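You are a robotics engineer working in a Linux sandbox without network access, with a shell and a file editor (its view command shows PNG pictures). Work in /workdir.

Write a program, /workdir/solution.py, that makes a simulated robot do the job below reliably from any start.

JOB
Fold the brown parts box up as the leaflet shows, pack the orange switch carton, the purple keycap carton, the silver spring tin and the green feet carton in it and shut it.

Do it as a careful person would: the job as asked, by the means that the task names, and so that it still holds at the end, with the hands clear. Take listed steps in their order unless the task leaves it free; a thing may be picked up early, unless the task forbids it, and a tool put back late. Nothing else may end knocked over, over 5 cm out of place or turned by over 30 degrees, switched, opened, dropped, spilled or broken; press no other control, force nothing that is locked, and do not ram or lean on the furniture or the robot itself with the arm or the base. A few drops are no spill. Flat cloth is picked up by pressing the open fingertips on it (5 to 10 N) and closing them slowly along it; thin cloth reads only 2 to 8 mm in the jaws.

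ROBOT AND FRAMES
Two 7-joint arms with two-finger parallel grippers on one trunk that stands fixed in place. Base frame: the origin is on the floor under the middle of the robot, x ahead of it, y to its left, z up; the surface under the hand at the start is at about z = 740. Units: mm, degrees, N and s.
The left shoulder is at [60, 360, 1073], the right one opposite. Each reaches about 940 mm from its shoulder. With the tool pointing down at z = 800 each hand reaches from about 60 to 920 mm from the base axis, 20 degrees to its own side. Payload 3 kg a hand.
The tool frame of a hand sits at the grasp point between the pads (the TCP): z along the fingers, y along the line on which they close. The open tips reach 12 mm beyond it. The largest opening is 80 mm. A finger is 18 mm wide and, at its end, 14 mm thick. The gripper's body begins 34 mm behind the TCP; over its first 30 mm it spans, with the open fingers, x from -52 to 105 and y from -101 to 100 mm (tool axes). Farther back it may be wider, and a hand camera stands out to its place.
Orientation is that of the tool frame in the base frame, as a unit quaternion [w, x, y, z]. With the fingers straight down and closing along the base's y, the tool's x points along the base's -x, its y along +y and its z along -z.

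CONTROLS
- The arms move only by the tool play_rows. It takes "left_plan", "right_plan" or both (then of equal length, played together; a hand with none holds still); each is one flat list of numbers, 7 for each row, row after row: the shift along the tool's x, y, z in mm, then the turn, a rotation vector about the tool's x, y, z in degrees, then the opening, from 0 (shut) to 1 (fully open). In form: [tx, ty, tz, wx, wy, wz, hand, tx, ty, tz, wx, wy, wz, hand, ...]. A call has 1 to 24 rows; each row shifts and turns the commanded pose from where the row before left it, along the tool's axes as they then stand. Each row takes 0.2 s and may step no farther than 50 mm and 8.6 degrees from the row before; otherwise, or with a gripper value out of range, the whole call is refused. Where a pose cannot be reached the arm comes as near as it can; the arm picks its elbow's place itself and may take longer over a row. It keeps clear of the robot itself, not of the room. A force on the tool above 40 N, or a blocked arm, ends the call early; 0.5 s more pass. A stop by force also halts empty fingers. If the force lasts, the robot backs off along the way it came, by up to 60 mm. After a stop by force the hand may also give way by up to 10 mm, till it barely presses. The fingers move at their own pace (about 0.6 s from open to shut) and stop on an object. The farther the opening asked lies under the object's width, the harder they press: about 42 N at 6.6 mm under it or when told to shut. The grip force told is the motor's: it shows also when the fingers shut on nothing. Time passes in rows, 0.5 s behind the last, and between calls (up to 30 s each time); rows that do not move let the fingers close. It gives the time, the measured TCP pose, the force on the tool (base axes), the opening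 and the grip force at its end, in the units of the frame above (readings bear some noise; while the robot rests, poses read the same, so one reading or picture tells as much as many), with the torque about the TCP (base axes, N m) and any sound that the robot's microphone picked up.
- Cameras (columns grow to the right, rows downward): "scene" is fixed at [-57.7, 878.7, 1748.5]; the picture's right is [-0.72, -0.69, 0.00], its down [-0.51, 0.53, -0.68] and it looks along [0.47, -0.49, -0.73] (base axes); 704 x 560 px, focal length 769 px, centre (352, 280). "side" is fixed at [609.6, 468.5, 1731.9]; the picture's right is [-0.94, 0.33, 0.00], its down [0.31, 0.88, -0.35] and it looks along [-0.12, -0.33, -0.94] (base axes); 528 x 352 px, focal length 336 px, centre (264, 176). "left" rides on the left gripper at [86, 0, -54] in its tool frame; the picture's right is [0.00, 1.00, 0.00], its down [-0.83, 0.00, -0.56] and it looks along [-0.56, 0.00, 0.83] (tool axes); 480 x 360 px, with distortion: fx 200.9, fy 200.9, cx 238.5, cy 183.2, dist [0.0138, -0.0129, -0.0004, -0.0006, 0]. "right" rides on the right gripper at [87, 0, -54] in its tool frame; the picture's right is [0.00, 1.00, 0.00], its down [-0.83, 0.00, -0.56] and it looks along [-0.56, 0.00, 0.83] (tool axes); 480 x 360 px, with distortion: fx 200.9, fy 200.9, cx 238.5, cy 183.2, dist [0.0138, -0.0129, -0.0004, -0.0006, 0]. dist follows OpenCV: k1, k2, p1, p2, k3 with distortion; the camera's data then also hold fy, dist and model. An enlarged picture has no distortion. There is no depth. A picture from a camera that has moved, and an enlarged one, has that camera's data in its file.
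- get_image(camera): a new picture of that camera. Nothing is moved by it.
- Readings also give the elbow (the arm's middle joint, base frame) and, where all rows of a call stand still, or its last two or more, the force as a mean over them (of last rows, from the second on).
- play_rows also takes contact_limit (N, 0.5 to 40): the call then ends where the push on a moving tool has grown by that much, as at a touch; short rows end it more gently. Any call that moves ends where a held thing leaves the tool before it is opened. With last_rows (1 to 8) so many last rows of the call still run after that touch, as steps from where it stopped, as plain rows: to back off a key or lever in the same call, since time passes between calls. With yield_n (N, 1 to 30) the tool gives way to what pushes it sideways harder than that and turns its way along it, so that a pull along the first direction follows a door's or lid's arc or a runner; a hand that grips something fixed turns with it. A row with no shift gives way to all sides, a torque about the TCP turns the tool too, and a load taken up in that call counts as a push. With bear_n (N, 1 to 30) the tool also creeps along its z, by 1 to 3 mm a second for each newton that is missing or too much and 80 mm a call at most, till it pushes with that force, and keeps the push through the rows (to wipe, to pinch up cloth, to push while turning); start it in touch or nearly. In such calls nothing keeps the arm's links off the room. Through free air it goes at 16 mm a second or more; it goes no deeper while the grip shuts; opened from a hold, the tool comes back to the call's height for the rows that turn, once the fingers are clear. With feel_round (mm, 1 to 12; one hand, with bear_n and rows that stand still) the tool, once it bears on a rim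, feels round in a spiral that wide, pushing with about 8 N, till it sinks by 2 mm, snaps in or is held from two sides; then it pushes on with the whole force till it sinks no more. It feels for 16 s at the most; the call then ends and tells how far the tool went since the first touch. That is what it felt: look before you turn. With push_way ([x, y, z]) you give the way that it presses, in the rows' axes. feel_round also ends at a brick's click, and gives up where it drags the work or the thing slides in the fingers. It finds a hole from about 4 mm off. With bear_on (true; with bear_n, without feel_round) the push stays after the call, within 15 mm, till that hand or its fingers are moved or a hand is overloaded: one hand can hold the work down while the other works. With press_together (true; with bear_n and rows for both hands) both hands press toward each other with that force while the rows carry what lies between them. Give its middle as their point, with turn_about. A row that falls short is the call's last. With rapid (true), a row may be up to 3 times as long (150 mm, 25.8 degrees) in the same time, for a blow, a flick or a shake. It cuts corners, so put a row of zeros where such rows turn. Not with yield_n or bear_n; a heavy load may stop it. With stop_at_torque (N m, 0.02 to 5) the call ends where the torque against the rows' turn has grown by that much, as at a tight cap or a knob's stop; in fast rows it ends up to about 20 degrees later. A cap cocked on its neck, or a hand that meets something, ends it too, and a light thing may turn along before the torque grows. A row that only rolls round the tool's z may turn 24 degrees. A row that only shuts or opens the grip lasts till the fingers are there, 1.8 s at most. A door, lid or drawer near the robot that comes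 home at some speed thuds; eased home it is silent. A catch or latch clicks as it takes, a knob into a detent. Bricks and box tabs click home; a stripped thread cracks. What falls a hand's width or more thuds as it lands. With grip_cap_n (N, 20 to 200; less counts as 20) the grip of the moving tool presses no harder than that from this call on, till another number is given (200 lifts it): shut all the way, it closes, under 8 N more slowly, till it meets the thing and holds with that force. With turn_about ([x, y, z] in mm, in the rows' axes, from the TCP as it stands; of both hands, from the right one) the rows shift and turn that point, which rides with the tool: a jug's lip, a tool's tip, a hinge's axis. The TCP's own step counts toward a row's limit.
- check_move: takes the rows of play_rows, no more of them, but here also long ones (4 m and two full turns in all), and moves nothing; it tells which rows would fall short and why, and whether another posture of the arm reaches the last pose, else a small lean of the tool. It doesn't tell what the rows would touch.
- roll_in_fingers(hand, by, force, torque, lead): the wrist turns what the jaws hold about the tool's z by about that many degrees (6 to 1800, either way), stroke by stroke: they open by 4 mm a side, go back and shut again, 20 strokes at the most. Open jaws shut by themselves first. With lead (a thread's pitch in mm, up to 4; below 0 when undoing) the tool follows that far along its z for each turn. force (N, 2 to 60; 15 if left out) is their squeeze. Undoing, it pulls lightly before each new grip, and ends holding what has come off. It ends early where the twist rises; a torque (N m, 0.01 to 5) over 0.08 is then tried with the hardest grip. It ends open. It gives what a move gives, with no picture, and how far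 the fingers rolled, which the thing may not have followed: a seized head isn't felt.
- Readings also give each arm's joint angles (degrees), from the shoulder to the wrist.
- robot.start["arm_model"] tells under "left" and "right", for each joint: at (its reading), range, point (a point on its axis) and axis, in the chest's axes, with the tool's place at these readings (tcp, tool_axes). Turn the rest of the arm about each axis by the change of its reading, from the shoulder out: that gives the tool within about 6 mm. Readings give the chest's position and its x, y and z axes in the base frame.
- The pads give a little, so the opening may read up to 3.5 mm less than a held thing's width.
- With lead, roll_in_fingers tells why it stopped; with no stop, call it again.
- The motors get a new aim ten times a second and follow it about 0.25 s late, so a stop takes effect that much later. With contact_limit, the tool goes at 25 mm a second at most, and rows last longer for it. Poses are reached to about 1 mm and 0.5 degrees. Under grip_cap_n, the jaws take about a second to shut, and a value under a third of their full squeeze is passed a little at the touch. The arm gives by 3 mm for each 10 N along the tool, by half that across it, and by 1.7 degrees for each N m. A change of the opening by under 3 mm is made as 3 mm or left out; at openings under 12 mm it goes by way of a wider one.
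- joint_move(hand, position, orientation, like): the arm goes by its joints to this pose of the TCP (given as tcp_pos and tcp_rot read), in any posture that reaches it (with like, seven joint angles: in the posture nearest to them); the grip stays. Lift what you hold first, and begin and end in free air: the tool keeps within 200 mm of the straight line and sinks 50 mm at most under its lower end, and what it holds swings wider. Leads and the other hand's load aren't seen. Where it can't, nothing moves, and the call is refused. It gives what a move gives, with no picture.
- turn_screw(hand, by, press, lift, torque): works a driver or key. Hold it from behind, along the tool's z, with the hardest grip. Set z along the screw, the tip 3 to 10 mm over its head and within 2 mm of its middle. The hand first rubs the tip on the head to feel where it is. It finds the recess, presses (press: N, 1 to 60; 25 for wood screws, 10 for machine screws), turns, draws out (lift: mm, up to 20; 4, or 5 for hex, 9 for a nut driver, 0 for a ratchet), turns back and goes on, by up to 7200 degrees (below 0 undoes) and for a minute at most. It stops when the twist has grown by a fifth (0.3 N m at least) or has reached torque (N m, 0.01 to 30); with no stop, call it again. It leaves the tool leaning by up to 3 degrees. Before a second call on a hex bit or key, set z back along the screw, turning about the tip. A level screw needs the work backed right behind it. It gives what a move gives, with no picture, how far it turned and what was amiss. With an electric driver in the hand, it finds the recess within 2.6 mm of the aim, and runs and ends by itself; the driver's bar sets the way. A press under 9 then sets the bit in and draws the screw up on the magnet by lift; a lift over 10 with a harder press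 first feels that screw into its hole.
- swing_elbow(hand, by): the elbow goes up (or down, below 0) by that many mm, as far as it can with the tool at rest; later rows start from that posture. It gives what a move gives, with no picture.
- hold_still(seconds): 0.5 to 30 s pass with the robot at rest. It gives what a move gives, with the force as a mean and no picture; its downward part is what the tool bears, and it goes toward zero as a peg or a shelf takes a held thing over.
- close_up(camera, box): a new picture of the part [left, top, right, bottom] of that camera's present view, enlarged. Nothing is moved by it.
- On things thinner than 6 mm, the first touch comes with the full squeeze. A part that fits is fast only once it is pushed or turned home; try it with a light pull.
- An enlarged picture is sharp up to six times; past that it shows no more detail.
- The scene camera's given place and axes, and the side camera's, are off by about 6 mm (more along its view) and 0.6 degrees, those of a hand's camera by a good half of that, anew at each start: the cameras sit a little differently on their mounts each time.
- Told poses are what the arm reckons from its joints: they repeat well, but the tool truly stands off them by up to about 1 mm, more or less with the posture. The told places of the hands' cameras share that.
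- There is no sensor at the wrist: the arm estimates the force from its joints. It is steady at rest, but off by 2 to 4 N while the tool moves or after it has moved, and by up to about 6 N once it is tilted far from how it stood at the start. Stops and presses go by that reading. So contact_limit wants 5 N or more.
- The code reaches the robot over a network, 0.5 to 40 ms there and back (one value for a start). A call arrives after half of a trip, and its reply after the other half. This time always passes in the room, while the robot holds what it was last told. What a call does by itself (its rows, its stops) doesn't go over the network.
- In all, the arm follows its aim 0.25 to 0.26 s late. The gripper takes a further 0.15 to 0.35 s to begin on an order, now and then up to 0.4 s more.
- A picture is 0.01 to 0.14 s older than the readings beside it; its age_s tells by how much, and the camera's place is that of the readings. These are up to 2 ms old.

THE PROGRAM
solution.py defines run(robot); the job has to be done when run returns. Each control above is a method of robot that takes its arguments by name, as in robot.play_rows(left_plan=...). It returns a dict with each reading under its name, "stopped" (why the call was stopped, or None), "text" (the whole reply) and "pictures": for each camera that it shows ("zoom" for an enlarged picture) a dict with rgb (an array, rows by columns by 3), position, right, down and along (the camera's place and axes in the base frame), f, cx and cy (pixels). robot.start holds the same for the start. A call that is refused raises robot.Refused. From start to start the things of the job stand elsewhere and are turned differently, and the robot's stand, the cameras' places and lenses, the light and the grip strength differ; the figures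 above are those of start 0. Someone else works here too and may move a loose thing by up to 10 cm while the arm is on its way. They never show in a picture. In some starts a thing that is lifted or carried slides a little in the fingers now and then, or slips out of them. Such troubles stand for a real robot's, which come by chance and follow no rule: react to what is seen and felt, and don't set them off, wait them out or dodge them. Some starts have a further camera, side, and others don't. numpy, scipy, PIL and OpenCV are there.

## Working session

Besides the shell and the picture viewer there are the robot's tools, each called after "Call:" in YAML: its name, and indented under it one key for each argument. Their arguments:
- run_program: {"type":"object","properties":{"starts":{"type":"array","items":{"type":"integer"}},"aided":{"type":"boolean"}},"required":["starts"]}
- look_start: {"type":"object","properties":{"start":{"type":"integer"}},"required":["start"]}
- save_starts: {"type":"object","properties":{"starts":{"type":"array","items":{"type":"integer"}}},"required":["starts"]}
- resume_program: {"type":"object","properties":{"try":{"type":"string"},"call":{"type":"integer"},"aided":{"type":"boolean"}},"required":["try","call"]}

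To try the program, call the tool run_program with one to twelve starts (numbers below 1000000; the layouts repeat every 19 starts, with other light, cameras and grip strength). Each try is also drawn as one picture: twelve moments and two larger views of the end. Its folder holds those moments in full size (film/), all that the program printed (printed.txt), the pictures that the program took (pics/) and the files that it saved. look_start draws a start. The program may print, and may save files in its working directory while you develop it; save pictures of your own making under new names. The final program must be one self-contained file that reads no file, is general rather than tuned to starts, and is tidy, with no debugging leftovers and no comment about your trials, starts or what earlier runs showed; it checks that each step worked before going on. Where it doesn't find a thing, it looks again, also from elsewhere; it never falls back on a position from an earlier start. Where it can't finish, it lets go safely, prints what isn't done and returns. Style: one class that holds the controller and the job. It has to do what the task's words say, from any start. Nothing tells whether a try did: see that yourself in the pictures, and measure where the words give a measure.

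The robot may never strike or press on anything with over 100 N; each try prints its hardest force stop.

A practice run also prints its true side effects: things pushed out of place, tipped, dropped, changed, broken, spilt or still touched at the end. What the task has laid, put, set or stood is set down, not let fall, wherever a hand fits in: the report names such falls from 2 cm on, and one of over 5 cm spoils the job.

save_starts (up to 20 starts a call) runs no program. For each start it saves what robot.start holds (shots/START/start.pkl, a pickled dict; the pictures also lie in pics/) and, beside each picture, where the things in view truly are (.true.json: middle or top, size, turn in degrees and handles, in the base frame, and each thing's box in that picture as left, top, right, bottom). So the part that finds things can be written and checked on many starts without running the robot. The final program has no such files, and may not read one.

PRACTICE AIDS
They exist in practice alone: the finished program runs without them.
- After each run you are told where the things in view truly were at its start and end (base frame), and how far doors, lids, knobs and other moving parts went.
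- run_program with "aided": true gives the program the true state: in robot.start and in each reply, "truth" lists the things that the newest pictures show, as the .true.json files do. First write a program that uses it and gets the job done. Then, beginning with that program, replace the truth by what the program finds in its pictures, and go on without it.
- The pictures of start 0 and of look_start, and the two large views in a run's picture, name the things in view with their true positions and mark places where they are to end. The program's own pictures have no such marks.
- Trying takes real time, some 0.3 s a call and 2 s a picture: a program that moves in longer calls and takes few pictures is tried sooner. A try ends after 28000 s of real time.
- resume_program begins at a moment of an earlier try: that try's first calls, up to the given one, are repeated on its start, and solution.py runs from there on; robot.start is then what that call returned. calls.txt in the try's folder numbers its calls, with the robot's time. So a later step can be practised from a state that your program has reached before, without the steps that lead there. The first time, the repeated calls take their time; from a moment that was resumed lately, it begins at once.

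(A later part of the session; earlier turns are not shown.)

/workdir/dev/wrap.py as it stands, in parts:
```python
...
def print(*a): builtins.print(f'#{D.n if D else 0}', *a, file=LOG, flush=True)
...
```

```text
truly, parts that move: brown parts box left side turns from 90 (shut) to 0 (open) degrees: 0 at the start, 0 to 137.4 on the way, 89.6 at the end; brown parts box left front ear turns from 90 (shut) to 0 (open) degrees: -0 at the start, -5.8 to 144.5 on the way, 89.6 at the end; brown parts box front wall turns from 90 (shut) to 0 (open) degrees: -0 at the start, -0 to 91.2 on the way, 89.4 at the end; brown parts box left back ear turns from 90 (shut) to 0 (open) degrees: 0 at the start, -5.8 to 145.4 on the way, 89.4 at the end; brown parts box back wall turns from 90 (shut) to 0 (open) degrees: -0 at the start, -1.1 to 90.5 on the way, 87.5 at the end; brown parts box wall top turns from 90 (shut) to 0 (open) degrees: -0 at the start, -0 to 93.8 on the way, 87.6 at the end; brown parts box inner wall turns from 90 (shut) to 0 (open) degrees: -0 at the start, -0 to 107.6 on the way, 91.6 at the end; brown parts box left lid wing turns from 90 (shut) to 0 (open) degrees: 0 at the start, 0 to 155.9 on the way, 91.8 at the end
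pack the orange switch carton: the orange switch carton has moved
The box is folded, packed and shut.

start 4003: the program ran to its end; ended at 913 s after 569 calls; force stops 0; side effects: none; picture: runs/113_start4003/film.png
truly, at the start (base frame, mm): brown parts box middle [464.0, 283.0, 741.0], turned -43.0 degrees; orange switch carton middle [452.0, -113.0, 754.0], turned -62.0 degrees; brown parts box inside top [465.0, 284.0, 743.0], turned -43.0 degrees; purple keycap carton middle [423.0, -231.0, 753.0], turned -69.0 degrees; silver spring tin middle [381.0, -140.0, 753.0], turned -65.0 degrees; green feet carton middle [494.0, -204.0, 753.0], turned -59.0 degrees; brown parts box right side middle [553.0, 201.0, 741.0], turned to 0.0 degrees (shut 90.0, open 0.0); brown parts box right front ear middle [493.0, 137.0, 741.0], turned to -0.0 degrees (shut 90.0, open 0.0); brown parts box right back ear middle [611.0, 264.0, 741.0], turned to 0.0 degrees (shut 90.0, open 0.0); brown parts box front wall middle [405.0, 220.0, 741.0], turned to -0.0 degrees (shut 90.0, open 0.0); brown parts box wall top middle [387.0, 199.0, 741.0], turned to -0.0 degrees (shut 90.0, open 0.0); brown parts box inner wall middle [368.0, 179.0, 741.0], turned to -0.0 degrees (shut 90.0, open 0.0); teal t-shirt middle [479.0, -486.0, 786.0], its own corners (two of the hem, then the upper outer ends) [[577.0, -529.0, 742.0], [545.0, -510.0, 741.0], [576.0, -446.0, 770.0], [575.0, -460.0, 744.0]], the middle of its top edge [420.0, -465.0, 819.0], 12% lying open; brown parts box back wall middle [523.0, 346.0, 741.0], turned to -0.0 degrees (shut 90.0, open 0.0); brown parts box right lid wing middle [660.0, 333.0, 741.0], turned to 0.0 degrees (shut 90.0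, open 0.0); brown parts box lid middle [578.0, 406.0, 741.0], turned to -0.0 degrees (shut 90.0, open 0.0)
truly, at the end (base frame, mm): brown parts box middle [503.0, 149.0, 741.0], turned -24.0 degrees; orange switch carton middle [513.0, 174.0, 753.0], turned 155.0 degrees; brown parts box inside top [504.0, 151.0, 743.0], turned -24.0 degrees; purple keycap carton middle [494.0, 131.0, 752.0], turned -24.0 degrees; silver spring tin middle [560.0, 121.0, 752.0], turned -64.0 degrees; green feet carton middle [446.0, 177.0, 752.0], turned 64.0 degrees; brown parts box wall top middle [479.0, 96.0, 791.0], turned to 87.8 degrees (shut 90.0, open 0.0); brown parts box right front ear middle [540.0, 68.0, 766.0], turned to 89.6 degrees (shut 90.0, open 0.0); brown parts box front wall middle [478.0, 93.0, 766.0], turned to 89.4 degrees (shut 90.0, open 0.0); brown parts box inner wall middle [481.0, 99.0, 767.0], turned to 91.4 degrees (shut 90.0, open 0.0); brown parts box lid flap middle [482.0, 103.0, 765.0], turned to 84.6 degrees (shut 90.0, open 0.0); brown parts box lid middle [506.0, 156.0, 788.0], turned to 95.1 degrees (shut 90.0, open 0.0); brown parts box right lid wing middle [589.0, 116.0, 770.0], turned to 90.1 degrees (shut 90.0, open 0.0); brown parts box right side middle [591.0, 109.0, 766.0], turned to 89.7 degrees (shut 90.0, open 0.0); brown parts box left back ear middle [464.0, 231.0, 766.0], turned to 89.4 degrees (shut 90.0, open 0.0); brown parts box left front ear middle [418.0, 124.0, 766.0], turned to 89.6 degrees (shut 90.0, open 0.0)
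truly, parts that move: brown parts box right side turns from 90 (shut) to 0 (open) degrees: 0 at the start, 0 to 138.6 on the way, 89.7 at the end; brown parts box right front ear turns from 90 (shut) to 0 (open) degrees: -0 at the start, -8.3 to 144.8 on the way, 89.6 at the end; brown parts box right back ear turns from 90 (shut) to 0 (open) degrees: 0 at the start, -8.3 to 145.2 on the way, 90 at the end; brown parts box front wall turns from 90 (shut) to 0 (open) degrees: -0 at the start, -0 to 91.1 on the way, 89.4 at the end; brown parts box wall top turns from 90 (shut) to 0 (open) degrees: -0 at the start, -0 to 95.7 on the way, 87.8 at the end; brown parts box inner wall turns from 90 (shut) to 0 (open) degrees: -0 at the start, -0 to 109.7 on the way, 91.4 at the end; brown parts box back wall turns from 90 (shut) to 0 (open) degrees: -0 at the start, -1.1 to 90.5 on the way, 87.6 at the end; brown parts box right lid wing turns from 90 (shut) to 0 (open) degrees: 0 at the start, 0 to 153.8 on the way, 90.1 at the end
pack the green feet carton: stopped in row 10 (right hand): the held thing left the tool; the commanded pose is now the measured one
The box is folded, packed and shut.

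start 4004: the program ran to its end; ended at 878 s after 544 calls; force stops 0; side effects: none; picture: runs/113_start4004/film.png
truly, at the start (base frame, mm): brown parts box middle [526.0, 215.0, 741.0], turned -62.0 degrees; orange switch carton middle [463.0, -165.0, 754.0], turned 113.0 degrees; brown parts box inside top [528.0, 215.0, 743.0], turned -62.0 degrees; purple keycap carton middle [502.0, -50.0, 753.0], turned 106.0 degrees; silver spring tin middle [536.0, -144.0, 753.0], turned 110.0 degrees; green feet carton middle [429.0, -71.0, 753.0], turned 116.0 degrees; blue order tray middle [483.0, -110.0, 746.0], turned 110.0 degrees; brown parts box left back ear middle [545.0, 362.0, 741.0], turned to 0.0 degrees (shut 90.0, open 0.0); brown parts box back wall middle [603.0, 255.0, 741.0], turned to -0.0 degrees (shut 90.0, open 0.0); brown parts box left side middle [469.0, 321.0, 741.0], turned to 0.0 degrees (shut 90.0, open 0.0); brown parts box left lid wing middle [625.0, 392.0, 741.0], turned to 0.0 degrees (shut 90.0, open 0.0); brown parts box lid middle [674.0, 293.0, 741.0], turned to -0.0 degrees (shut 90.0, open 0.0); brown parts box left front ear middle [392.0, 280.0, 741.0], turned to -0.0 degrees (shut 90.0, open 0.0); brown parts box lid flap middle [742.0, 329.0, 741.0], turned to 0.0 degrees (shut 90.0, open 0.0); brown parts box front wall middle [450.0, 174.0, 741.0], turned to -0.0 degrees (shut 90.0, open 0.0); brown parts box right back ear middle [659.0, 148.0, 741.0], turned to 0.0 degrees (shut 90.0, open 0.0)
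truly, at the end (base frame, mm): brown parts box middle [503.0, 151.0, 741.0], turned -24.0 degrees; orange switch carton middle [513.0, 175.0, 753.0], turned -25.0 degrees; brown parts box inside top [503.0, 153.0, 743.0], turned -24.0 degrees; purple keycap carton middle [494.0, 133.0, 752.0], turned 155.0 degrees; silver spring tin middle [560.0, 123.0, 752.0], turned 111.0 degrees; green feet carton middle [445.0, 179.0, 752.0], turned 65.0 degrees; brown parts box wall top middle [479.0, 98.0, 791.0], turned to 87.7 degrees (shut 90.0, open 0.0); brown parts box right front ear middle [540.0, 70.0, 766.0], turned to 89.6 degrees (shut 90.0, open 0.0); brown parts box front wall middle [477.0, 95.0, 766.0], turned to 89.4 degrees (shut 90.0, open 0.0); brown parts box inner wall middle [480.0, 101.0, 767.0], turned to 91.4 degrees (shut 90.0, open 0.0); brown parts box lid flap middle [482.0, 106.0, 766.0], turned to 85.0 degrees (shut 90.0, open 0.0); brown parts box lid middle [506.0, 158.0, 788.0], turned to 94.6 degrees (shut 90.0, open 0.0); brown parts box right lid wing middle [588.0, 118.0, 770.0], turned to 90.4 degrees (shut 90.0, open 0.0); brown parts box right side middle [591.0, 112.0, 766.0], turned to 89.7 degrees (shut 90.0, open 0.0); blue order tray middle [483.0, -110.0, 746.0], turned 110.0 degrees; brown parts box left front ear middle [417.0, 126.0, 766.0], turned to 89.6 degrees (shut 90.0, open 0.0)
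truly, parts that move: brown parts box left back ear turns from 90 (shut) to 0 (open) degrees: 0 at the start, -11.4 to 145.8 on the way, 89.4 at the end; brown parts box back wall turns from 90 (shut) to 0 (open) degrees: -0 at the start, -1.1 to 90.5 on the way, 87.6 at the end; brown parts box left side turns from 90 (shut) to 0 (open) degrees: 0 at the start, 0 to 140 on the way, 89.7 at the end; brown parts box left lid wing turns from 90 (shut) to 0 (open) degrees: 0 at the start, 0 to 155.4 on the way, 91.8 at the end; brown parts box lid turns from 90 (shut) to 0 (open) degrees: -0 at the start, -0.8 to 94.6 on the way, 94.6 at the end; brown parts box left front ear turns from 90 (shut) to 0 (open) degrees: -0 at the start, -11.4 to 144.5 on the way, 89.6 at the end; brown parts box lid flap turns from 90 (shut) to 0 (open) degrees: 0 at the start, 0 to 117.4 on the way, 85 at the end; brown parts box front wall turns from 90 (shut) to 0 (open) degrees: -0 at the start, -0 to 91.1 on the way, 89.4 at the end
The box is folded, packed and shut.

start 4005: the program ran to its end; ended at 889 s after 544 calls; force stops 0; side effects: none; picture: runs/113_start4005/film.png
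truly, at the start (base frame, mm): brown parts box middle [456.0, 42.0, 741.0], turned -15.0 degrees; orange switch carton middle [457.0, -306.0, 754.0], turned 79.0 degrees; brown parts box inside top [457.0, 44.0, 743.0], turned -15.0 degrees; purple keycap carton middle [553.0, -231.0, 753.0], turned 72.0 degrees; silver spring tin middle [529.0, -328.0, 753.0], turned 76.0 degrees; green feet carton middle [480.0, -208.0, 753.0], turned 82.0 degrees; brown parts box back wall middle [479.0, 125.0, 741.0], turned to -0.0 degrees (shut 90.0, open 0.0); brown parts box right side middle [573.0, 10.0, 741.0], turned to 0.0 degrees (shut 90.0, open 0.0); brown parts box front wall middle [433.0, -41.0, 741.0], turned to -0.0 degrees (shut 90.0, open 0.0); brown parts box right back ear middle [596.0, 93.0, 741.0], turned to 0.0 degrees (shut 90.0, open 0.0); teal t-shirt middle [479.0, -636.0, 786.0], its own corners (two of the hem, then the upper outer ends) [[578.0, -679.0, 742.0], [545.0, -660.0, 741.0], [576.0, -596.0, 770.0], [575.0, -610.0, 744.0]], the middle of its top edge [420.0, -615.0, 819.0], 12% lying open; brown parts box wall top middle [426.0, -68.0, 741.0], turned to -0.0 degrees (shut 90.0, open 0.0); brown parts box left side middle [339.0, 74.0, 741.0], turned to 0.0 degrees (shut 90.0, open 0.0); brown parts box lid middle [501.0, 203.0, 741.0], turned to -0.0 degrees (shut 90.0, open 0.0); brown parts box right front ear middle [550.0, -74.0, 741.0], turned to -0.0 degrees (shut 90.0, open 0.0); brown parts box left back ear middle [362.0, 157.0, 741.0], turned to 0.0 degrees (shut 90.0, open 0.0)
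truly, at the end (base frame, mm): brown parts box middle [501.0, 148.0, 741.0], turned -24.0 degrees; orange switch carton middle [513.0, 173.0, 753.0], turned -24.0 degrees; purple keycap carton middle [494.0, 131.0, 752.0], turned -25.0 degrees; silver spring tin middle [558.0, 121.0, 752.0], turned 77.0 degrees; green feet carton middle [444.0, 175.0, 752.0], turned -114.0 degrees; brown parts box wall top middle [477.0, 95.0, 791.0], turned to 86.3 degrees (shut 90.0, open 0.0); brown parts box right front ear middle [539.0, 67.0, 766.0], turned to 89.6 degrees (shut 90.0, open 0.0); brown parts box front wall middle [476.0, 92.0, 766.0], turned to 89.4 degrees (shut 90.0, open 0.0); brown parts box inner wall middle [479.0, 98.0, 767.0], turned to 92.8 degrees (shut 90.0, open 0.0); brown parts box lid flap middle [481.0, 102.0, 765.0], turned to 84.4 degrees (shut 90.0, open 0.0); brown parts box lid middle [504.0, 154.0, 788.0], turned to 95.2 degrees (shut 90.0, open 0.0); brown parts box right lid wing middle [587.0, 115.0, 770.0], turned to 90.1 degrees (shut 90.0, open 0.0); brown parts box right side middle [589.0, 109.0, 766.0], turned to 89.8 degrees (shut 90.0, open 0.0); brown parts box left front ear middle [416.0, 122.0, 766.0], turned to 89.6 degrees (shut 90.0, open 0.0); brown parts box left back ear middle [462.0, 230.0, 766.0], turned to 89.5 degrees (shut 90.0, open 0.0); brown parts box back wall middle [526.0, 205.0, 766.0], turned to 87.6 degrees (shut 90.0, open 0.0)
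truly, parts that move: brown parts box back wall turns from 90 (shut) to 0 (open) degrees: -0 at the start, -1.1 to 90.5 on the way, 87.6 at the end; brown parts box right side turns from 90 (shut) to 0 (open) degrees: 0 at the start, 0 to 137.7 on the way, 89.8 at the end; brown parts box front wall turns from 90 (shut) to 0 (open) degrees: -0 at the start, -0 to 91.2 on the way, 89.4 at the end; brown parts box right back ear turns from 90 (shut) to 0 (open) degrees: 0 at the start, -6.6 to 145.2 on the way, 89.4 at the end; brown parts box wall top turns from 90 (shut) to 0 (open) degrees: -0 at the start, -0 to 88.8 on the way, 86.3 at the end; brown parts box left side turns from 90 (shut) to 0 (open) degrees: 0 at the start, 0 to 139.4 on the way, 89.8 at the end; brown parts box lid turns from 90 (shut) to 0 (open) degrees: -0 at the start, -0.6 to 95.2 on the way, 95.2 at the end; brown parts box right front ear turns from 90 (shut) to 0 (open) degrees: -0 at the start, -6.6 to 144.9 on the way, 89.6 at the end
The box is folded, packed and shut.

start 4006: the program ran to its end; ended at 892 s after 546 calls; force stops 0; side effects: none; picture: runs/113_start4006/film.png
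truly, at the start (base frame, mm): brown parts box middle [435.0, 203.0, 741.0], turned -80.0 degrees; orange switch carton middle [447.0, -159.0, 754.0], turned 101.0 degrees; brown parts box inside top [436.0, 204.0, 743.0], turned -80.0 degrees; purple keycap carton middle [508.0, -54.0, 753.0], turned 94.0 degrees; silver spring tin middle [522.0, -153.0, 753.0], turned 98.0 degrees; green feet carton middle [432.0, -60.0, 753.0], turned 104.0 degrees; brown parts box lid middle [600.0, 231.0, 741.0], turned to -0.0 degrees (shut 90.0, open 0.0); brown parts box lid flap middle [675.0, 244.0, 741.0], turned to 0.0 degrees (shut 90.0, open 0.0); brown parts box right lid wing middle [621.0, 123.0, 741.0], turned to 0.0 degrees (shut 90.0, open 0.0); brown parts box back wall middle [520.0, 218.0, 741.0], turned to -0.0 degrees (shut 90.0, open 0.0); blue order tray middle [478.0, -109.0, 746.0], turned 98.0 degrees; brown parts box right back ear middle [539.0, 98.0, 741.0], turned to 0.0 degrees (shut 90.0, open 0.0); brown parts box left lid wing middle [584.0, 340.0, 741.0], turned to 0.0 degrees (shut 90.0, open 0.0); parts box leaflet middle [896.0, 246.0, 873.0], turned -98.0 degrees; brown parts box left back ear middle [499.0, 337.0, 741.0], turned to 0.0 degrees (shut 90.0, open 0.0); brown parts box right side middle [455.0, 84.0, 741.0], turned to 0.0 degrees (shut 90.0, open 0.0)
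truly, at the end (base frame, mm): brown parts box middle [503.0, 144.0, 741.0], turned -24.0 degrees; orange switch carton middle [515.0, 166.0, 753.0], turned -25.0 degrees; brown parts box inside top [504.0, 145.0, 743.0], turned -24.0 degrees; purple keycap carton middle [495.0, 123.0, 752.0], turned 156.0 degrees; silver spring tin middle [561.0, 115.0, 752.0], turned 100.0 degrees; green feet carton middle [446.0, 170.0, 752.0], turned 66.0 degrees; brown parts box wall top middle [479.0, 90.0, 791.0], turned to 88.3 degrees (shut 90.0, open 0.0); brown parts box right front ear middle [541.0, 63.0, 766.0], turned to 89.6 degrees (shut 90.0, open 0.0); brown parts box front wall middle [478.0, 87.0, 766.0], turned to 89.4 degrees (shut 90.0, open 0.0); brown parts box inner wall middle [481.0, 94.0, 767.0], turned to 90.9 degrees (shut 90.0, open 0.0); brown parts box lid flap middle [483.0, 98.0, 765.0], turned to 84.6 degrees (shut 90.0, open 0.0); brown parts box lid middle [506.0, 150.0, 788.0], turned to 95.1 degrees (shut 90.0, open 0.0); brown parts box right lid wing middle [589.0, 110.0, 770.0], turned to 89.8 degrees (shut 90.0, open 0.0); brown parts box right side middle [591.0, 104.0, 766.0], turned to 89.7 degrees (shut 90.0, open 0.0); blue order tray middle [478.0, -109.0, 746.0], turned 98.0 degrees; brown parts box left front ear middle [418.0, 118.0, 766.0], turned to 89.6 degrees (shut 90.0, open 0.0)
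truly, parts that move: brown parts box lid turns from 90 (shut) to 0 (open) degrees: -0 at the start, -0.4 to 95.1 on the way, 95.1 at the end; brown parts box lid flap turns from 90 (shut) to 0 (open) degrees: 0 at the start, -0.5 to 120.4 on the way, 84.6 at the end; brown parts box right lid wing turns from 90 (shut) to 0 (open) degrees: 0 at the start, 0 to 152.7 on the way, 89.8 at the end; brown parts box back wall turns from 90 (shut) to 0 (open) degrees: -0 at the start, -1.1 to 90.5 on the way, 87.6 at the end; brown parts box right back ear turns from 90 (shut) to 0 (open) degrees: 0 at the start, -8 to 145 on the way, 90 at the end; brown parts box left lid wing turns from 90 (shut) to 0 (open) degrees: 0 at the start, 0 to 155.2 on the way, 91.2 at the end; brown parts box left back ear turns from 90 (shut) to 0 (open) degrees: 0 at the start, -12.2 to 145.1 on the way, 89.4 at the end; brown parts box right side turns from 90 (shut) to 0 (open) degrees: 0 at the start, 0 to 138.4 on the way, 89.7 at the end
The box is folded, packed and shut.

start 4007: the program ran to its end; ended at 897 s after 543 calls; force stops 0; side effects: none; picture: runs/113_start4007/film.png
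truly, at the start (base frame, mm): brown parts box middle [484.0, 248.0, 741.0], turned 44.0 degrees; orange switch carton middle [415.0, -222.0, 754.0], turned 107.0 degrees; brown parts box inside top [483.0, 250.0, 743.0], turned 44.0 degrees; purple keycap carton middle [466.0, -111.0, 753.0], turned 100.0 degrees; silver spring tin middle [490.0, -208.0, 753.0], turned 104.0 degrees; green feet carton middle [391.0, -125.0, 753.0], turned 110.0 degrees; brown parts box front wall middle [544.0, 186.0, 741.0], turned to -0.0 degrees (shut 90.0, open 0.0); brown parts box back wall middle [425.0, 311.0, 741.0], turned to -0.0 degrees (shut 90.0, open 0.0); brown parts box right side middle [572.0, 332.0, 741.0], turned to 0.0 degrees (shut 90.0, open 0.0); brown parts box wall top middle [563.0, 166.0, 741.0], turned to -0.0 degrees (shut 90.0, open 0.0); brown parts box left side middle [397.0, 164.0, 741.0], turned to 0.0 degrees (shut 90.0, open 0.0); brown parts box right front ear middle [632.0, 269.0, 741.0], turned to -0.0 degrees (shut 90.0, open 0.0); brown parts box inner wall middle [582.0, 146.0, 741.0], turned to -0.0 degrees (shut 90.0, open 0.0); brown parts box right back ear middle [512.0, 394.0, 741.0], turned to 0.0 degrees (shut 90.0, open 0.0); brown parts box left front ear middle [458.0, 101.0, 741.0], turned to -0.0 degrees (shut 90.0, open 0.0); brown parts box left back ear middle [338.0, 226.0, 741.0], turned to 0.0 degrees (shut 90.0, open 0.0)
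truly, at the end (base frame, mm): brown parts box middle [500.0, 147.0, 741.0], turned -23.0 degrees; orange switch carton middle [511.0, 171.0, 753.0], turned -24.0 degrees; brown parts box inside top [500.0, 149.0, 743.0], turned -23.0 degrees; purple keycap carton middle [492.0, 128.0, 752.0], turned 156.0 degrees; silver spring tin middle [558.0, 120.0, 752.0], turned 105.0 degrees; green feet carton middle [441.0, 172.0, 752.0], turned 68.0 degrees; brown parts box wall top middle [476.0, 93.0, 791.0], turned to 87.8 degrees (shut 90.0, open 0.0); brown parts box right front ear middle [538.0, 67.0, 766.0], turned to 89.6 degrees (shut 90.0, open 0.0); brown parts box front wall middle [475.0, 90.0, 766.0], turned to 89.4 degrees (shut 90.0, open 0.0); brown parts box inner wall middle [478.0, 97.0, 767.0], turned to 91.3 degrees (shut 90.0, open 0.0); brown parts box lid flap middle [480.0, 101.0, 767.0], turned to 85.5 degrees (shut 90.0, open 0.0); brown parts box lid middle [503.0, 154.0, 789.0], turned to 94.2 degrees (shut 90.0, open 0.0); brown parts box right lid wing middle [586.0, 115.0, 771.0], turned to 91.3 degrees (shut 90.0, open 0.0); brown parts box right side middle [588.0, 109.0, 766.0], turned to 89.6 degrees (shut 90.0, open 0.0); brown parts box left front ear middle [415.0, 120.0, 766.0], turned to 89.6 degrees (shut 90.0, open 0.0); brown parts box left back ear middle [460.0, 228.0, 766.0], turned to 89.4 degrees (shut 90.0, open 0.0)
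truly, parts that move: brown parts box front wall turns from 90 (shut) to 0 (open) degrees: -0 at the start, -0 to 90.9 on the way, 89.4 at the end; brown parts box back wall turns from 90 (shut) to 0 (open) degrees: -0 at the start, -1.1 to 90.5 on the way, 87.5 at the end; brown parts box right side turns from 90 (shut) to 0 (open) degrees: 0 at the start, 0 to 139 on the way, 89.6 at the end; brown parts box wall top turns from 90 (shut) to 0 (open) degrees: -0 at the start, -0 to 96.4 on the way, 87.8 at the end; brown parts box left side turns from 90 (shut) to 0 (open) degrees: 0 at the start, 0 to 139.2 on the way, 89.6 at the end; brown parts box right front ear turns from 90 (shut) to 0 (open) degrees: -0 at the start, -9.3 to 144 on the way, 89.6 at the end; brown parts box inner wall turns from 90 (shut) to 0 (open) degrees: -0 at the start, -0 to 108.5 on the way, 91.3 at the end; brown parts box right back ear turns from 90 (shut) to 0 (open) degrees: 0 at the start, -9.3 to 146.5 on the way, 90 at the end
The box is folded, packed and shut.

start 4008: the program ran to its end; ended at 940 s after 569 calls; force stops 1, the hardest at 40 N; side effects: none; picture: runs/113_start4008/film.png
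truly, at the start (base frame, mm): brown parts box middle [544.0, 266.0, 741.0], turned 169.0 degrees; orange switch carton middle [445.0, -135.0, 754.0], turned -63.0 degrees; brown parts box inside top [543.0, 265.0, 743.0], turned 169.0 degrees; purple keycap carton middle [414.0, -253.0, 753.0], turned -70.0 degrees; silver spring tin middle [374.0, -161.0, 753.0], turned -66.0 degrees; green feet carton middle [485.0, -227.0, 753.0], turned -60.0 degrees; blue order tray middle [428.0, -192.0, 746.0], turned -66.0 degrees; brown parts box left side middle [663.0, 242.0, 741.0], turned to 0.0 degrees (shut 90.0, open 0.0); brown parts box front wall middle [561.0, 351.0, 741.0], turned to -0.0 degrees (shut 90.0, open 0.0); brown parts box left front ear middle [680.0, 328.0, 741.0], turned to -0.0 degrees (shut 90.0, open 0.0); brown parts box back wall middle [527.0, 182.0, 741.0], turned to -0.0 degrees (shut 90.0, open 0.0); brown parts box left back ear middle [645.0, 158.0, 741.0], turned to 0.0 degrees (shut 90.0, open 0.0); brown parts box wall top middle [566.0, 378.0, 741.0], turned to -0.0 degrees (shut 90.0, open 0.0); brown parts box inner wall middle [572.0, 405.0, 741.0], turned to -0.0 degrees (shut 90.0, open 0.0); brown parts box right side middle [425.0, 290.0, 741.0], turned to 0.0 degrees (shut 90.0, open 0.0); brown parts box lid middle [511.0, 102.0, 741.0], turned to -0.0 degrees (shut 90.0, open 0.0)
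truly, at the end (base frame, mm): brown parts box middle [502.0, 144.0, 741.0], turned -25.0 degrees; brown parts box inside top [502.0, 145.0, 743.0], turned -25.0 degrees; purple keycap carton middle [494.0, 126.0, 752.0], turned -25.0 degrees; brown parts box wall top middle [477.0, 91.0, 791.0], turned to 84.8 degrees (shut 90.0, open 0.0); brown parts box right front ear middle [539.0, 63.0, 766.0], turned to 89.6 degrees (shut 90.0, open 0.0); brown parts box front wall middle [476.0, 88.0, 766.0], turned to 89.4 degrees (shut 90.0, open 0.0); brown parts box inner wall middle [479.0, 94.0, 767.0], turned to 94.3 degrees (shut 90.0, open 0.0); brown parts box lid flap middle [481.0, 98.0, 765.0], turned to 84.7 degrees (shut 90.0, open 0.0); brown parts box lid middle [505.0, 150.0, 788.0], turned to 95.0 degrees (shut 90.0, open 0.0); brown parts box right lid wing middle [587.0, 110.0, 770.0], turned to 90.3 degrees (shut 90.0, open 0.0); brown parts box right side middle [590.0, 103.0, 766.0], turned to 89.7 degrees (shut 90.0, open 0.0); brown parts box left front ear middle [416.0, 119.0, 766.0], turned to 89.6 degrees (shut 90.0, open 0.0); brown parts box left back ear middle [463.0, 226.0, 766.0], turned to 89.4 degrees (shut 90.0, open 0.0); brown parts box back wall middle [528.0, 201.0, 766.0], turned to 87.6 degrees (shut 90.0, open 0.0); brown parts box right back ear middle [589.0, 168.0, 766.0], turned to 89.4 degrees (shut 90.0, open 0.0); brown parts box left lid wing middle [420.0, 187.0, 770.0], turned to 90.4 degrees (shut 90.0, open 0.0)
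truly, parts that move: brown parts box left side turns from 90 (shut) to 0 (open) degrees: 0 at the start, 0 to 138.7 on the way, 89.7 at the end; brown parts box front wall turns from 90 (shut) to 0 (open) degrees: -0 at the start, -0 to 91.1 on the way, 89.4 at the end; brown parts box left front ear turns from 90 (shut) to 0 (open) degrees: -0 at the start, -8.5 to 144.3 on the way, 89.6 at the end; brown parts box back wall turns from 90 (shut) to 0 (open) degrees: -0 at the start, -1.1 to 90.5 on the way, 87.6 at the end; brown parts box left back ear turns from 90 (shut) to 0 (open) degrees: 0 at the start, -8.5 to 145.8 on the way, 89.4 at the end; brown parts box wall top turns from 90 (shut) to 0 (open) degrees: -0 at the start, -0 to 87.4 on the way, 84.8 at the end; brown parts box inner wall turns from 90 (shut) to 0 (open) degrees: -0 at the start, -0 to 109.5 on the way, 94.3 at the end; brown parts box right side turns from 90 (shut) to 0 (open) degrees: 0 at the start, 0 to 139.2 on the way, 89.7 at the end
raise a side: stopped in row 3 (left hand): the force on the tool passed its limit at 40 N (the readings are from after the stop); the commanded pose is now the measured one
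The box is folded, packed and shut.

start 4009: the program ran to its end; ended at 895 s after 549 calls; force stops 0; side effects: none; picture: runs/113_start4009/film.png
truly, at the start (base frame, mm): brown parts box middle [546.0, 277.0, 741.0], turned -4.0 degrees; orange switch carton middle [519.0, -182.0, 754.0], turned 157.0 degrees; brown parts box inside top [546.0, 278.0, 743.0], turned -4.0 degrees; purple keycap carton middle [467.0, -73.0, 753.0], turned 150.0 degrees; silver spring tin middle [557.0, -116.0, 753.0], turned 154.0 degrees; green feet carton middle [429.0, -139.0, 753.0], turned 160.0 degrees; blue order tray middle [495.0, -129.0, 746.0], turned 154.0 degrees; brown parts box back wall middle [552.0, 363.0, 741.0], turned to -0.0 degrees (shut 90.0, open 0.0); brown parts box right back ear middle [673.0, 353.0, 741.0], turned to 0.0 degrees (shut 90.0, open 0.0); brown parts box lid middle [558.0, 443.0, 741.0], turned to -0.0 degrees (shut 90.0, open 0.0); brown parts box right side middle [667.0, 268.0, 741.0], turned to 0.0 degrees (shut 90.0, open 0.0); brown parts box right lid wing middle [668.0, 438.0, 741.0], turned to 0.0 degrees (shut 90.0, open 0.0); brown parts box left back ear middle [431.0, 371.0, 741.0], turned to 0.0 degrees (shut 90.0, open 0.0); brown parts box front wall middle [540.0, 191.0, 741.0], turned to -0.0 degrees (shut 90.0, open 0.0); brown parts box left side middle [425.0, 285.0, 741.0], turned to 0.0 degrees (shut 90.0, open 0.0); brown parts box left lid wing middle [448.0, 454.0, 741.0], turned to 0.0 degrees (shut 90.0, open 0.0)
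truly, at the end (base frame, mm): brown parts box middle [499.0, 144.0, 741.0], turned -24.0 degrees; brown parts box inside top [500.0, 146.0, 743.0], turned -24.0 degrees; purple keycap carton middle [490.0, 124.0, 752.0], turned 156.0 degrees; silver spring tin middle [556.0, 115.0, 752.0], turned 156.0 degrees; green feet carton middle [442.0, 169.0, 752.0], turned 66.0 degrees; brown parts box wall top middle [475.0, 91.0, 791.0], turned to 86.6 degrees (shut 90.0, open 0.0); brown parts box right front ear middle [537.0, 63.0, 766.0], turned to 89.6 degrees (shut 90.0, open 0.0); brown parts box front wall middle [474.0, 88.0, 766.0], turned to 89.4 degrees (shut 90.0, open 0.0); brown parts box inner wall middle [477.0, 94.0, 767.0], turned to 92.5 degrees (shut 90.0, open 0.0); brown parts box lid flap middle [478.0, 98.0, 767.0], turned to 85.8 degrees (shut 90.0, open 0.0); brown parts box lid middle [502.0, 151.0, 789.0], turned to 93.9 degrees (shut 90.0, open 0.0); brown parts box right lid wing middle [585.0, 111.0, 771.0], turned to 90.7 degrees (shut 90.0, open 0.0); brown parts box right side middle [587.0, 105.0, 766.0], turned to 89.6 degrees (shut 90.0, open 0.0); brown parts box left front ear middle [414.0, 118.0, 766.0], turned to 89.6 degrees (shut 90.0, open 0.0); blue order tray middle [495.0, -129.0, 746.0], turned 154.0 degrees; brown parts box left back ear middle [459.0, 226.0, 766.0], turned to 89.4 degrees (shut 90.0, open 0.0)
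truly, parts that move: brown parts box back wall turns from 90 (shut) to 0 (open) degrees: -0 at the start, -1.1 to 90.5 on the way, 87.5 at the end; brown parts box right back ear turns from 90 (shut) to 0 (open) degrees: 0 at the start, -9 to 145.4 on the way, 89.7 at the end; brown parts box lid turns from 90 (shut) to 0 (open) degrees: -0 at the start, -0.6 to 93.9 on the way, 93.9 at the end; brown parts box right side turns from 90 (shut) to 0 (open) degrees: 0 at the start, 0 to 138.9 on the way, 89.6 at the end; brown parts box right lid wing turns from 90 (shut) to 0 (open) degrees: 0 at the start, 0 to 153.7 on the way, 90.7 at the end; brown parts box left back ear turns from 90 (shut) to 0 (open) degrees: 0 at the start, -11.1 to 145 on the way, 89.4 at the end; brown parts box front wall turns from 90 (shut) to 0 (open) degrees: -0 at the start, -0 to 91.1 on the way, 89.4 at the end; brown parts box left side turns from 90 (shut) to 0 (open) degrees: 0 at the start, 0 to 139.9 on the way, 89.6 at the end
The box is folded, packed and shut.
```

```bash
cd /workdir; cp solution.py solution_113.py; rm -rf src_backup_113; cp -r src src_backup_113; ls runs/113_start4008 runs/113_start4008/film; head -50 runs/113_start4008/calls.txt | cut -c1-220; cat runs/113_start4003/printed.txt
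```

```text
runs/113_start4008:
calls.txt
film
film.png
pics
printed.txt
solution.py

runs/113_start4008/film:
00_0s.png
01_41s.png
02_77s.png
03_105s.png
04_152s.png
05_217s.png
06_301s.png
07_425s.png
08_587s.png
09_691s.png
10_808s.png
11_940s.png
1 3.4 s play_rows
2 3.4 s get_image
3 3.5 s get_image
4 5.0 s joint_move
5 6.0 s joint_move
6 6.7 s play_rows
7 6.8 s get_image
8 6.8 s get_image
9 10.2 s play_rows
10 10.2 s get_image
11 10.2 s get_image
12 15.7 s play_rows
13 19.2 s play_rows
14 19.3 s get_image
15 19.3 s get_image
16 23.0 s play_rows
17 25.9 s joint_move
18 26.7 s joint_move
19 26.8 s check_move
20 29.1 s play_rows
21 31.9 s play_rows
22 35.0 s play_rows
23 35.1 s get_image
24 35.1 s get_image
25 36.9 s play_rows
26 38.4 s play_rows
27 40.0 s play_rows
28 40.7 s play_rows
29 42.4 s play_rows
30 43.5 s play_rows
31 45.5 s play_rows
32 48.6 s play_rows
33 49.6 s play_rows
34 50.7 s play_rows
35 51.6 s play_rows
36 53.6 s play_rows
37 54.3 s play_rows
38 55.3 s play_rows
39 57.2 s play_rows
40 60.1 s play_rows
41 60.1 s get_image
42 60.2 s get_image
43 61.2 s joint_move
44 62.0 s joint_move
45 62.1 s check_move
46 63.6 s play_rows
47 66.3 s play_rows
48 69.3 s play_rows
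49 69.3 s get_image
50 69.4 s get_image
pack the green feet carton: stopped in row 10 (right hand): the held thing left the tool; the commanded pose is now the measured one
The box is folded, packed and shut.
```

View /workdir/runs/113_start4008/film.png

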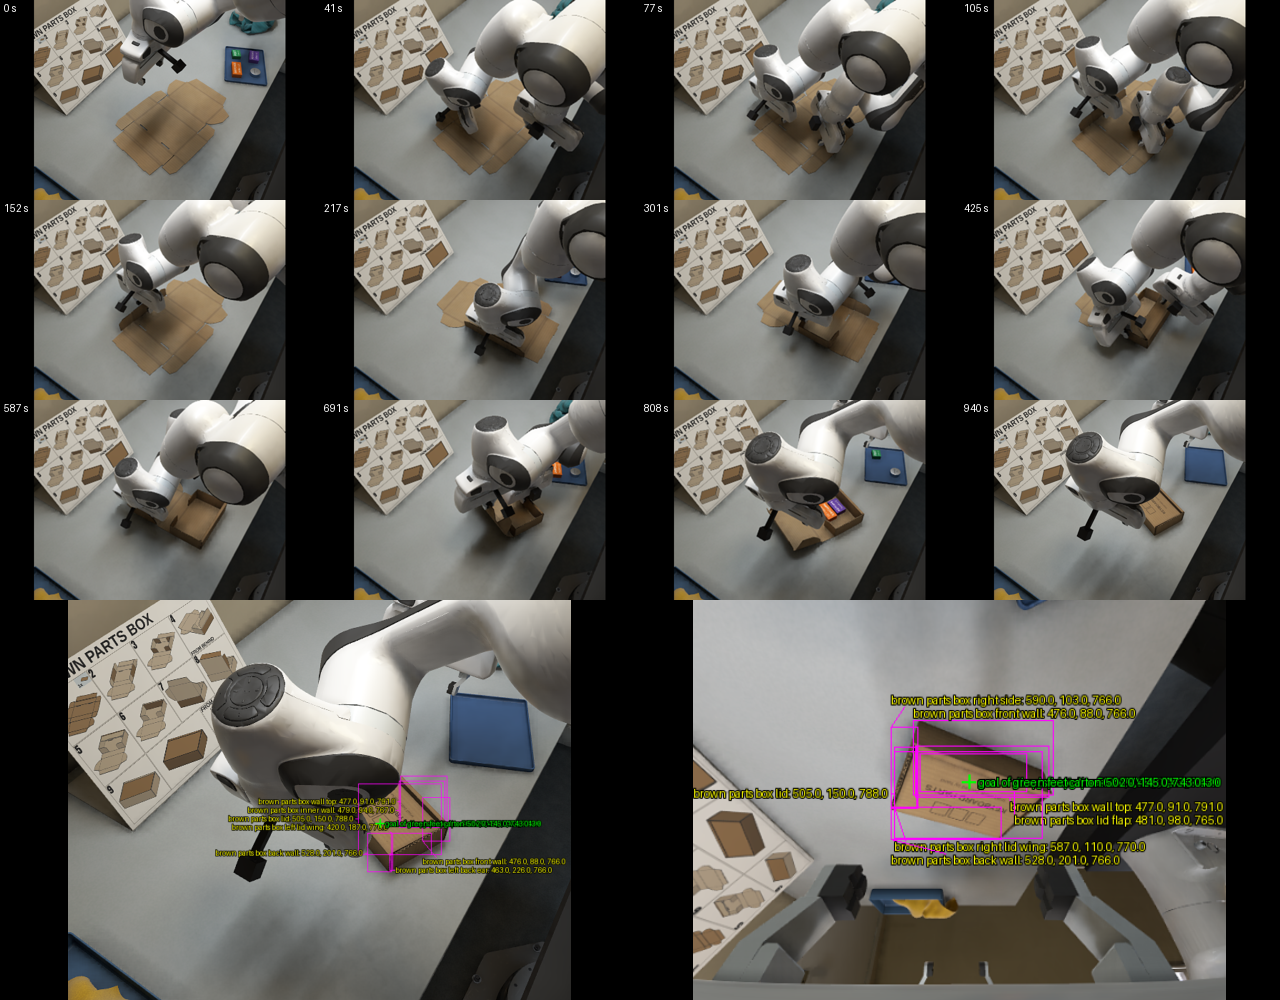

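```bash
cd /workdir; ls pics tmp | head -150; ls runs | head -20
```

```text
pics:

tmp:
a.png
arms.py
arms2.py
arms3.py
arms4.py
arms5.py
b.png
body.py
body.txt
body1.txt
c1.py
c2.py
c3.py
c4.py
chain.py
e.py
e1.py
e2.py
e3.py
e4.py
e5.py
e6.py
e7.py
e8.py
e9.py
el.py
fw.py
g.py
ik.py
j.py
k.py
lint.py
log.txt
m.png
m1.png
m2.png
m3.png
pinc.py
rect.png
roles.py
roles2.py
roles3.py
s.py
sol.py
t1.py
touch.py
touch2.py
touch3.py
v.py
w.py
002_start0
003_start4
004_start4
005_start4
006_start4
007_start4
008_start4
009_start4
010_start4
011_start4
012_start4
013_start4
014_start4
015_start4
016_start4
017_start4
018_start4
019_start4
020_start4
021_start4
```

```bash
cd /workdir; ls runs/002_start0/pics runs/003_start4/pics runs/004_start4/pics | head -60; grep -l -i leaflet runs/00*/solution.py
```

```text
runs/002_start0/pics:
000_left.json
000_left.png
000_right.json
000_right.png
000_scene.json
000_scene.png
000_side.json
000_side.png
002_scene.json
002_scene.png
003_zoom.json
003_zoom.png
004_zoom.json
004_zoom.png
005_zoom.json
005_zoom.png
006_zoom.json
006_zoom.png
007_zoom.json
007_zoom.png
008_zoom.json
008_zoom.png
009_zoom.json
009_zoom.png
010_zoom.json
010_zoom.png
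011_zoom.json
011_zoom.png
012_zoom.json
012_zoom.png
013_zoom.json
013_zoom.png
014_zoom.json
014_zoom.png
015_zoom.json
015_zoom.png
016_zoom.json
016_zoom.png
017_zoom.json
017_zoom.png

runs/003_start4/pics:
000_left.json
000_left.png
000_right.json
000_right.png
000_scene.json
000_scene.png
000_side.json
000_side.png
002_zoom.json
002_zoom.png
003_zoom.json
003_zoom.png
005_zoom.json
005_zoom.png
008_zoom.json
008_zoom.png
009_zoom.json
```

```bash
cd /workdir; cat runs/002_start0/solution.py | head -40; python3 -c "
from PIL import Image
import glob
fs=sorted(glob.glob('runs/002_start0/pics/*zoom.png'))[:6]
ims=[Image.open(f).convert('RGB') for f in fs]
print([(f,i.size) for f,i in zip(fs,ims)])
W=Image.new('RGB',(3*520,2*420))
for k,i in enumerate(ims):
    i.thumbnail((520,420)); W.paste(i,((k%3)*520,(k//3)*420))
W.save('tmp/leaf.png')
"
```

```text
import numpy as np, json
def run(robot):
    print(dir(robot))
    print(robot.start.get('truth'))
    # move left arm up/away
    r=robot.play_rows(left_plan=[10,0,-20,0,0,0,1]*10)
    print(r['text'])
    r=robot.get_image(camera='scene')
    for b in [(60,50,330,310),(60,120,150,220),(130,100,220,190),(190,80,280,160),(230,60,320,140),(100,180,190,260),(150,150,240,230),(200,130,290,210),(240,110,330,190),(120,220,210,300),(180,190,270,270),(240,160,330,240),(170,230,460,450),(310,240,450,350),(180,310,330,450)]:
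        r=robot.close_up(camera='scene',box=list(b))
        print(r['text'], {k:v for k,v in r['pictures']['zoom'].items() if k!='rgb'}, r['pictures']['zoom']['rgb'].shape)
    print(r.get('truth'))
[('runs/002_start0/pics/003_zoom.png', (704, 560)), ('runs/002_start0/pics/004_zoom.png', (704, 560)), ('runs/002_start0/pics/005_zoom.png', (704, 560)), ('runs/002_start0/pics/006_zoom.png', (704, 560)), ('runs/002_start0/pics/007_zoom.png', (704, 560)), ('runs/002_start0/pics/008_zoom.png', (704, 560))]
```

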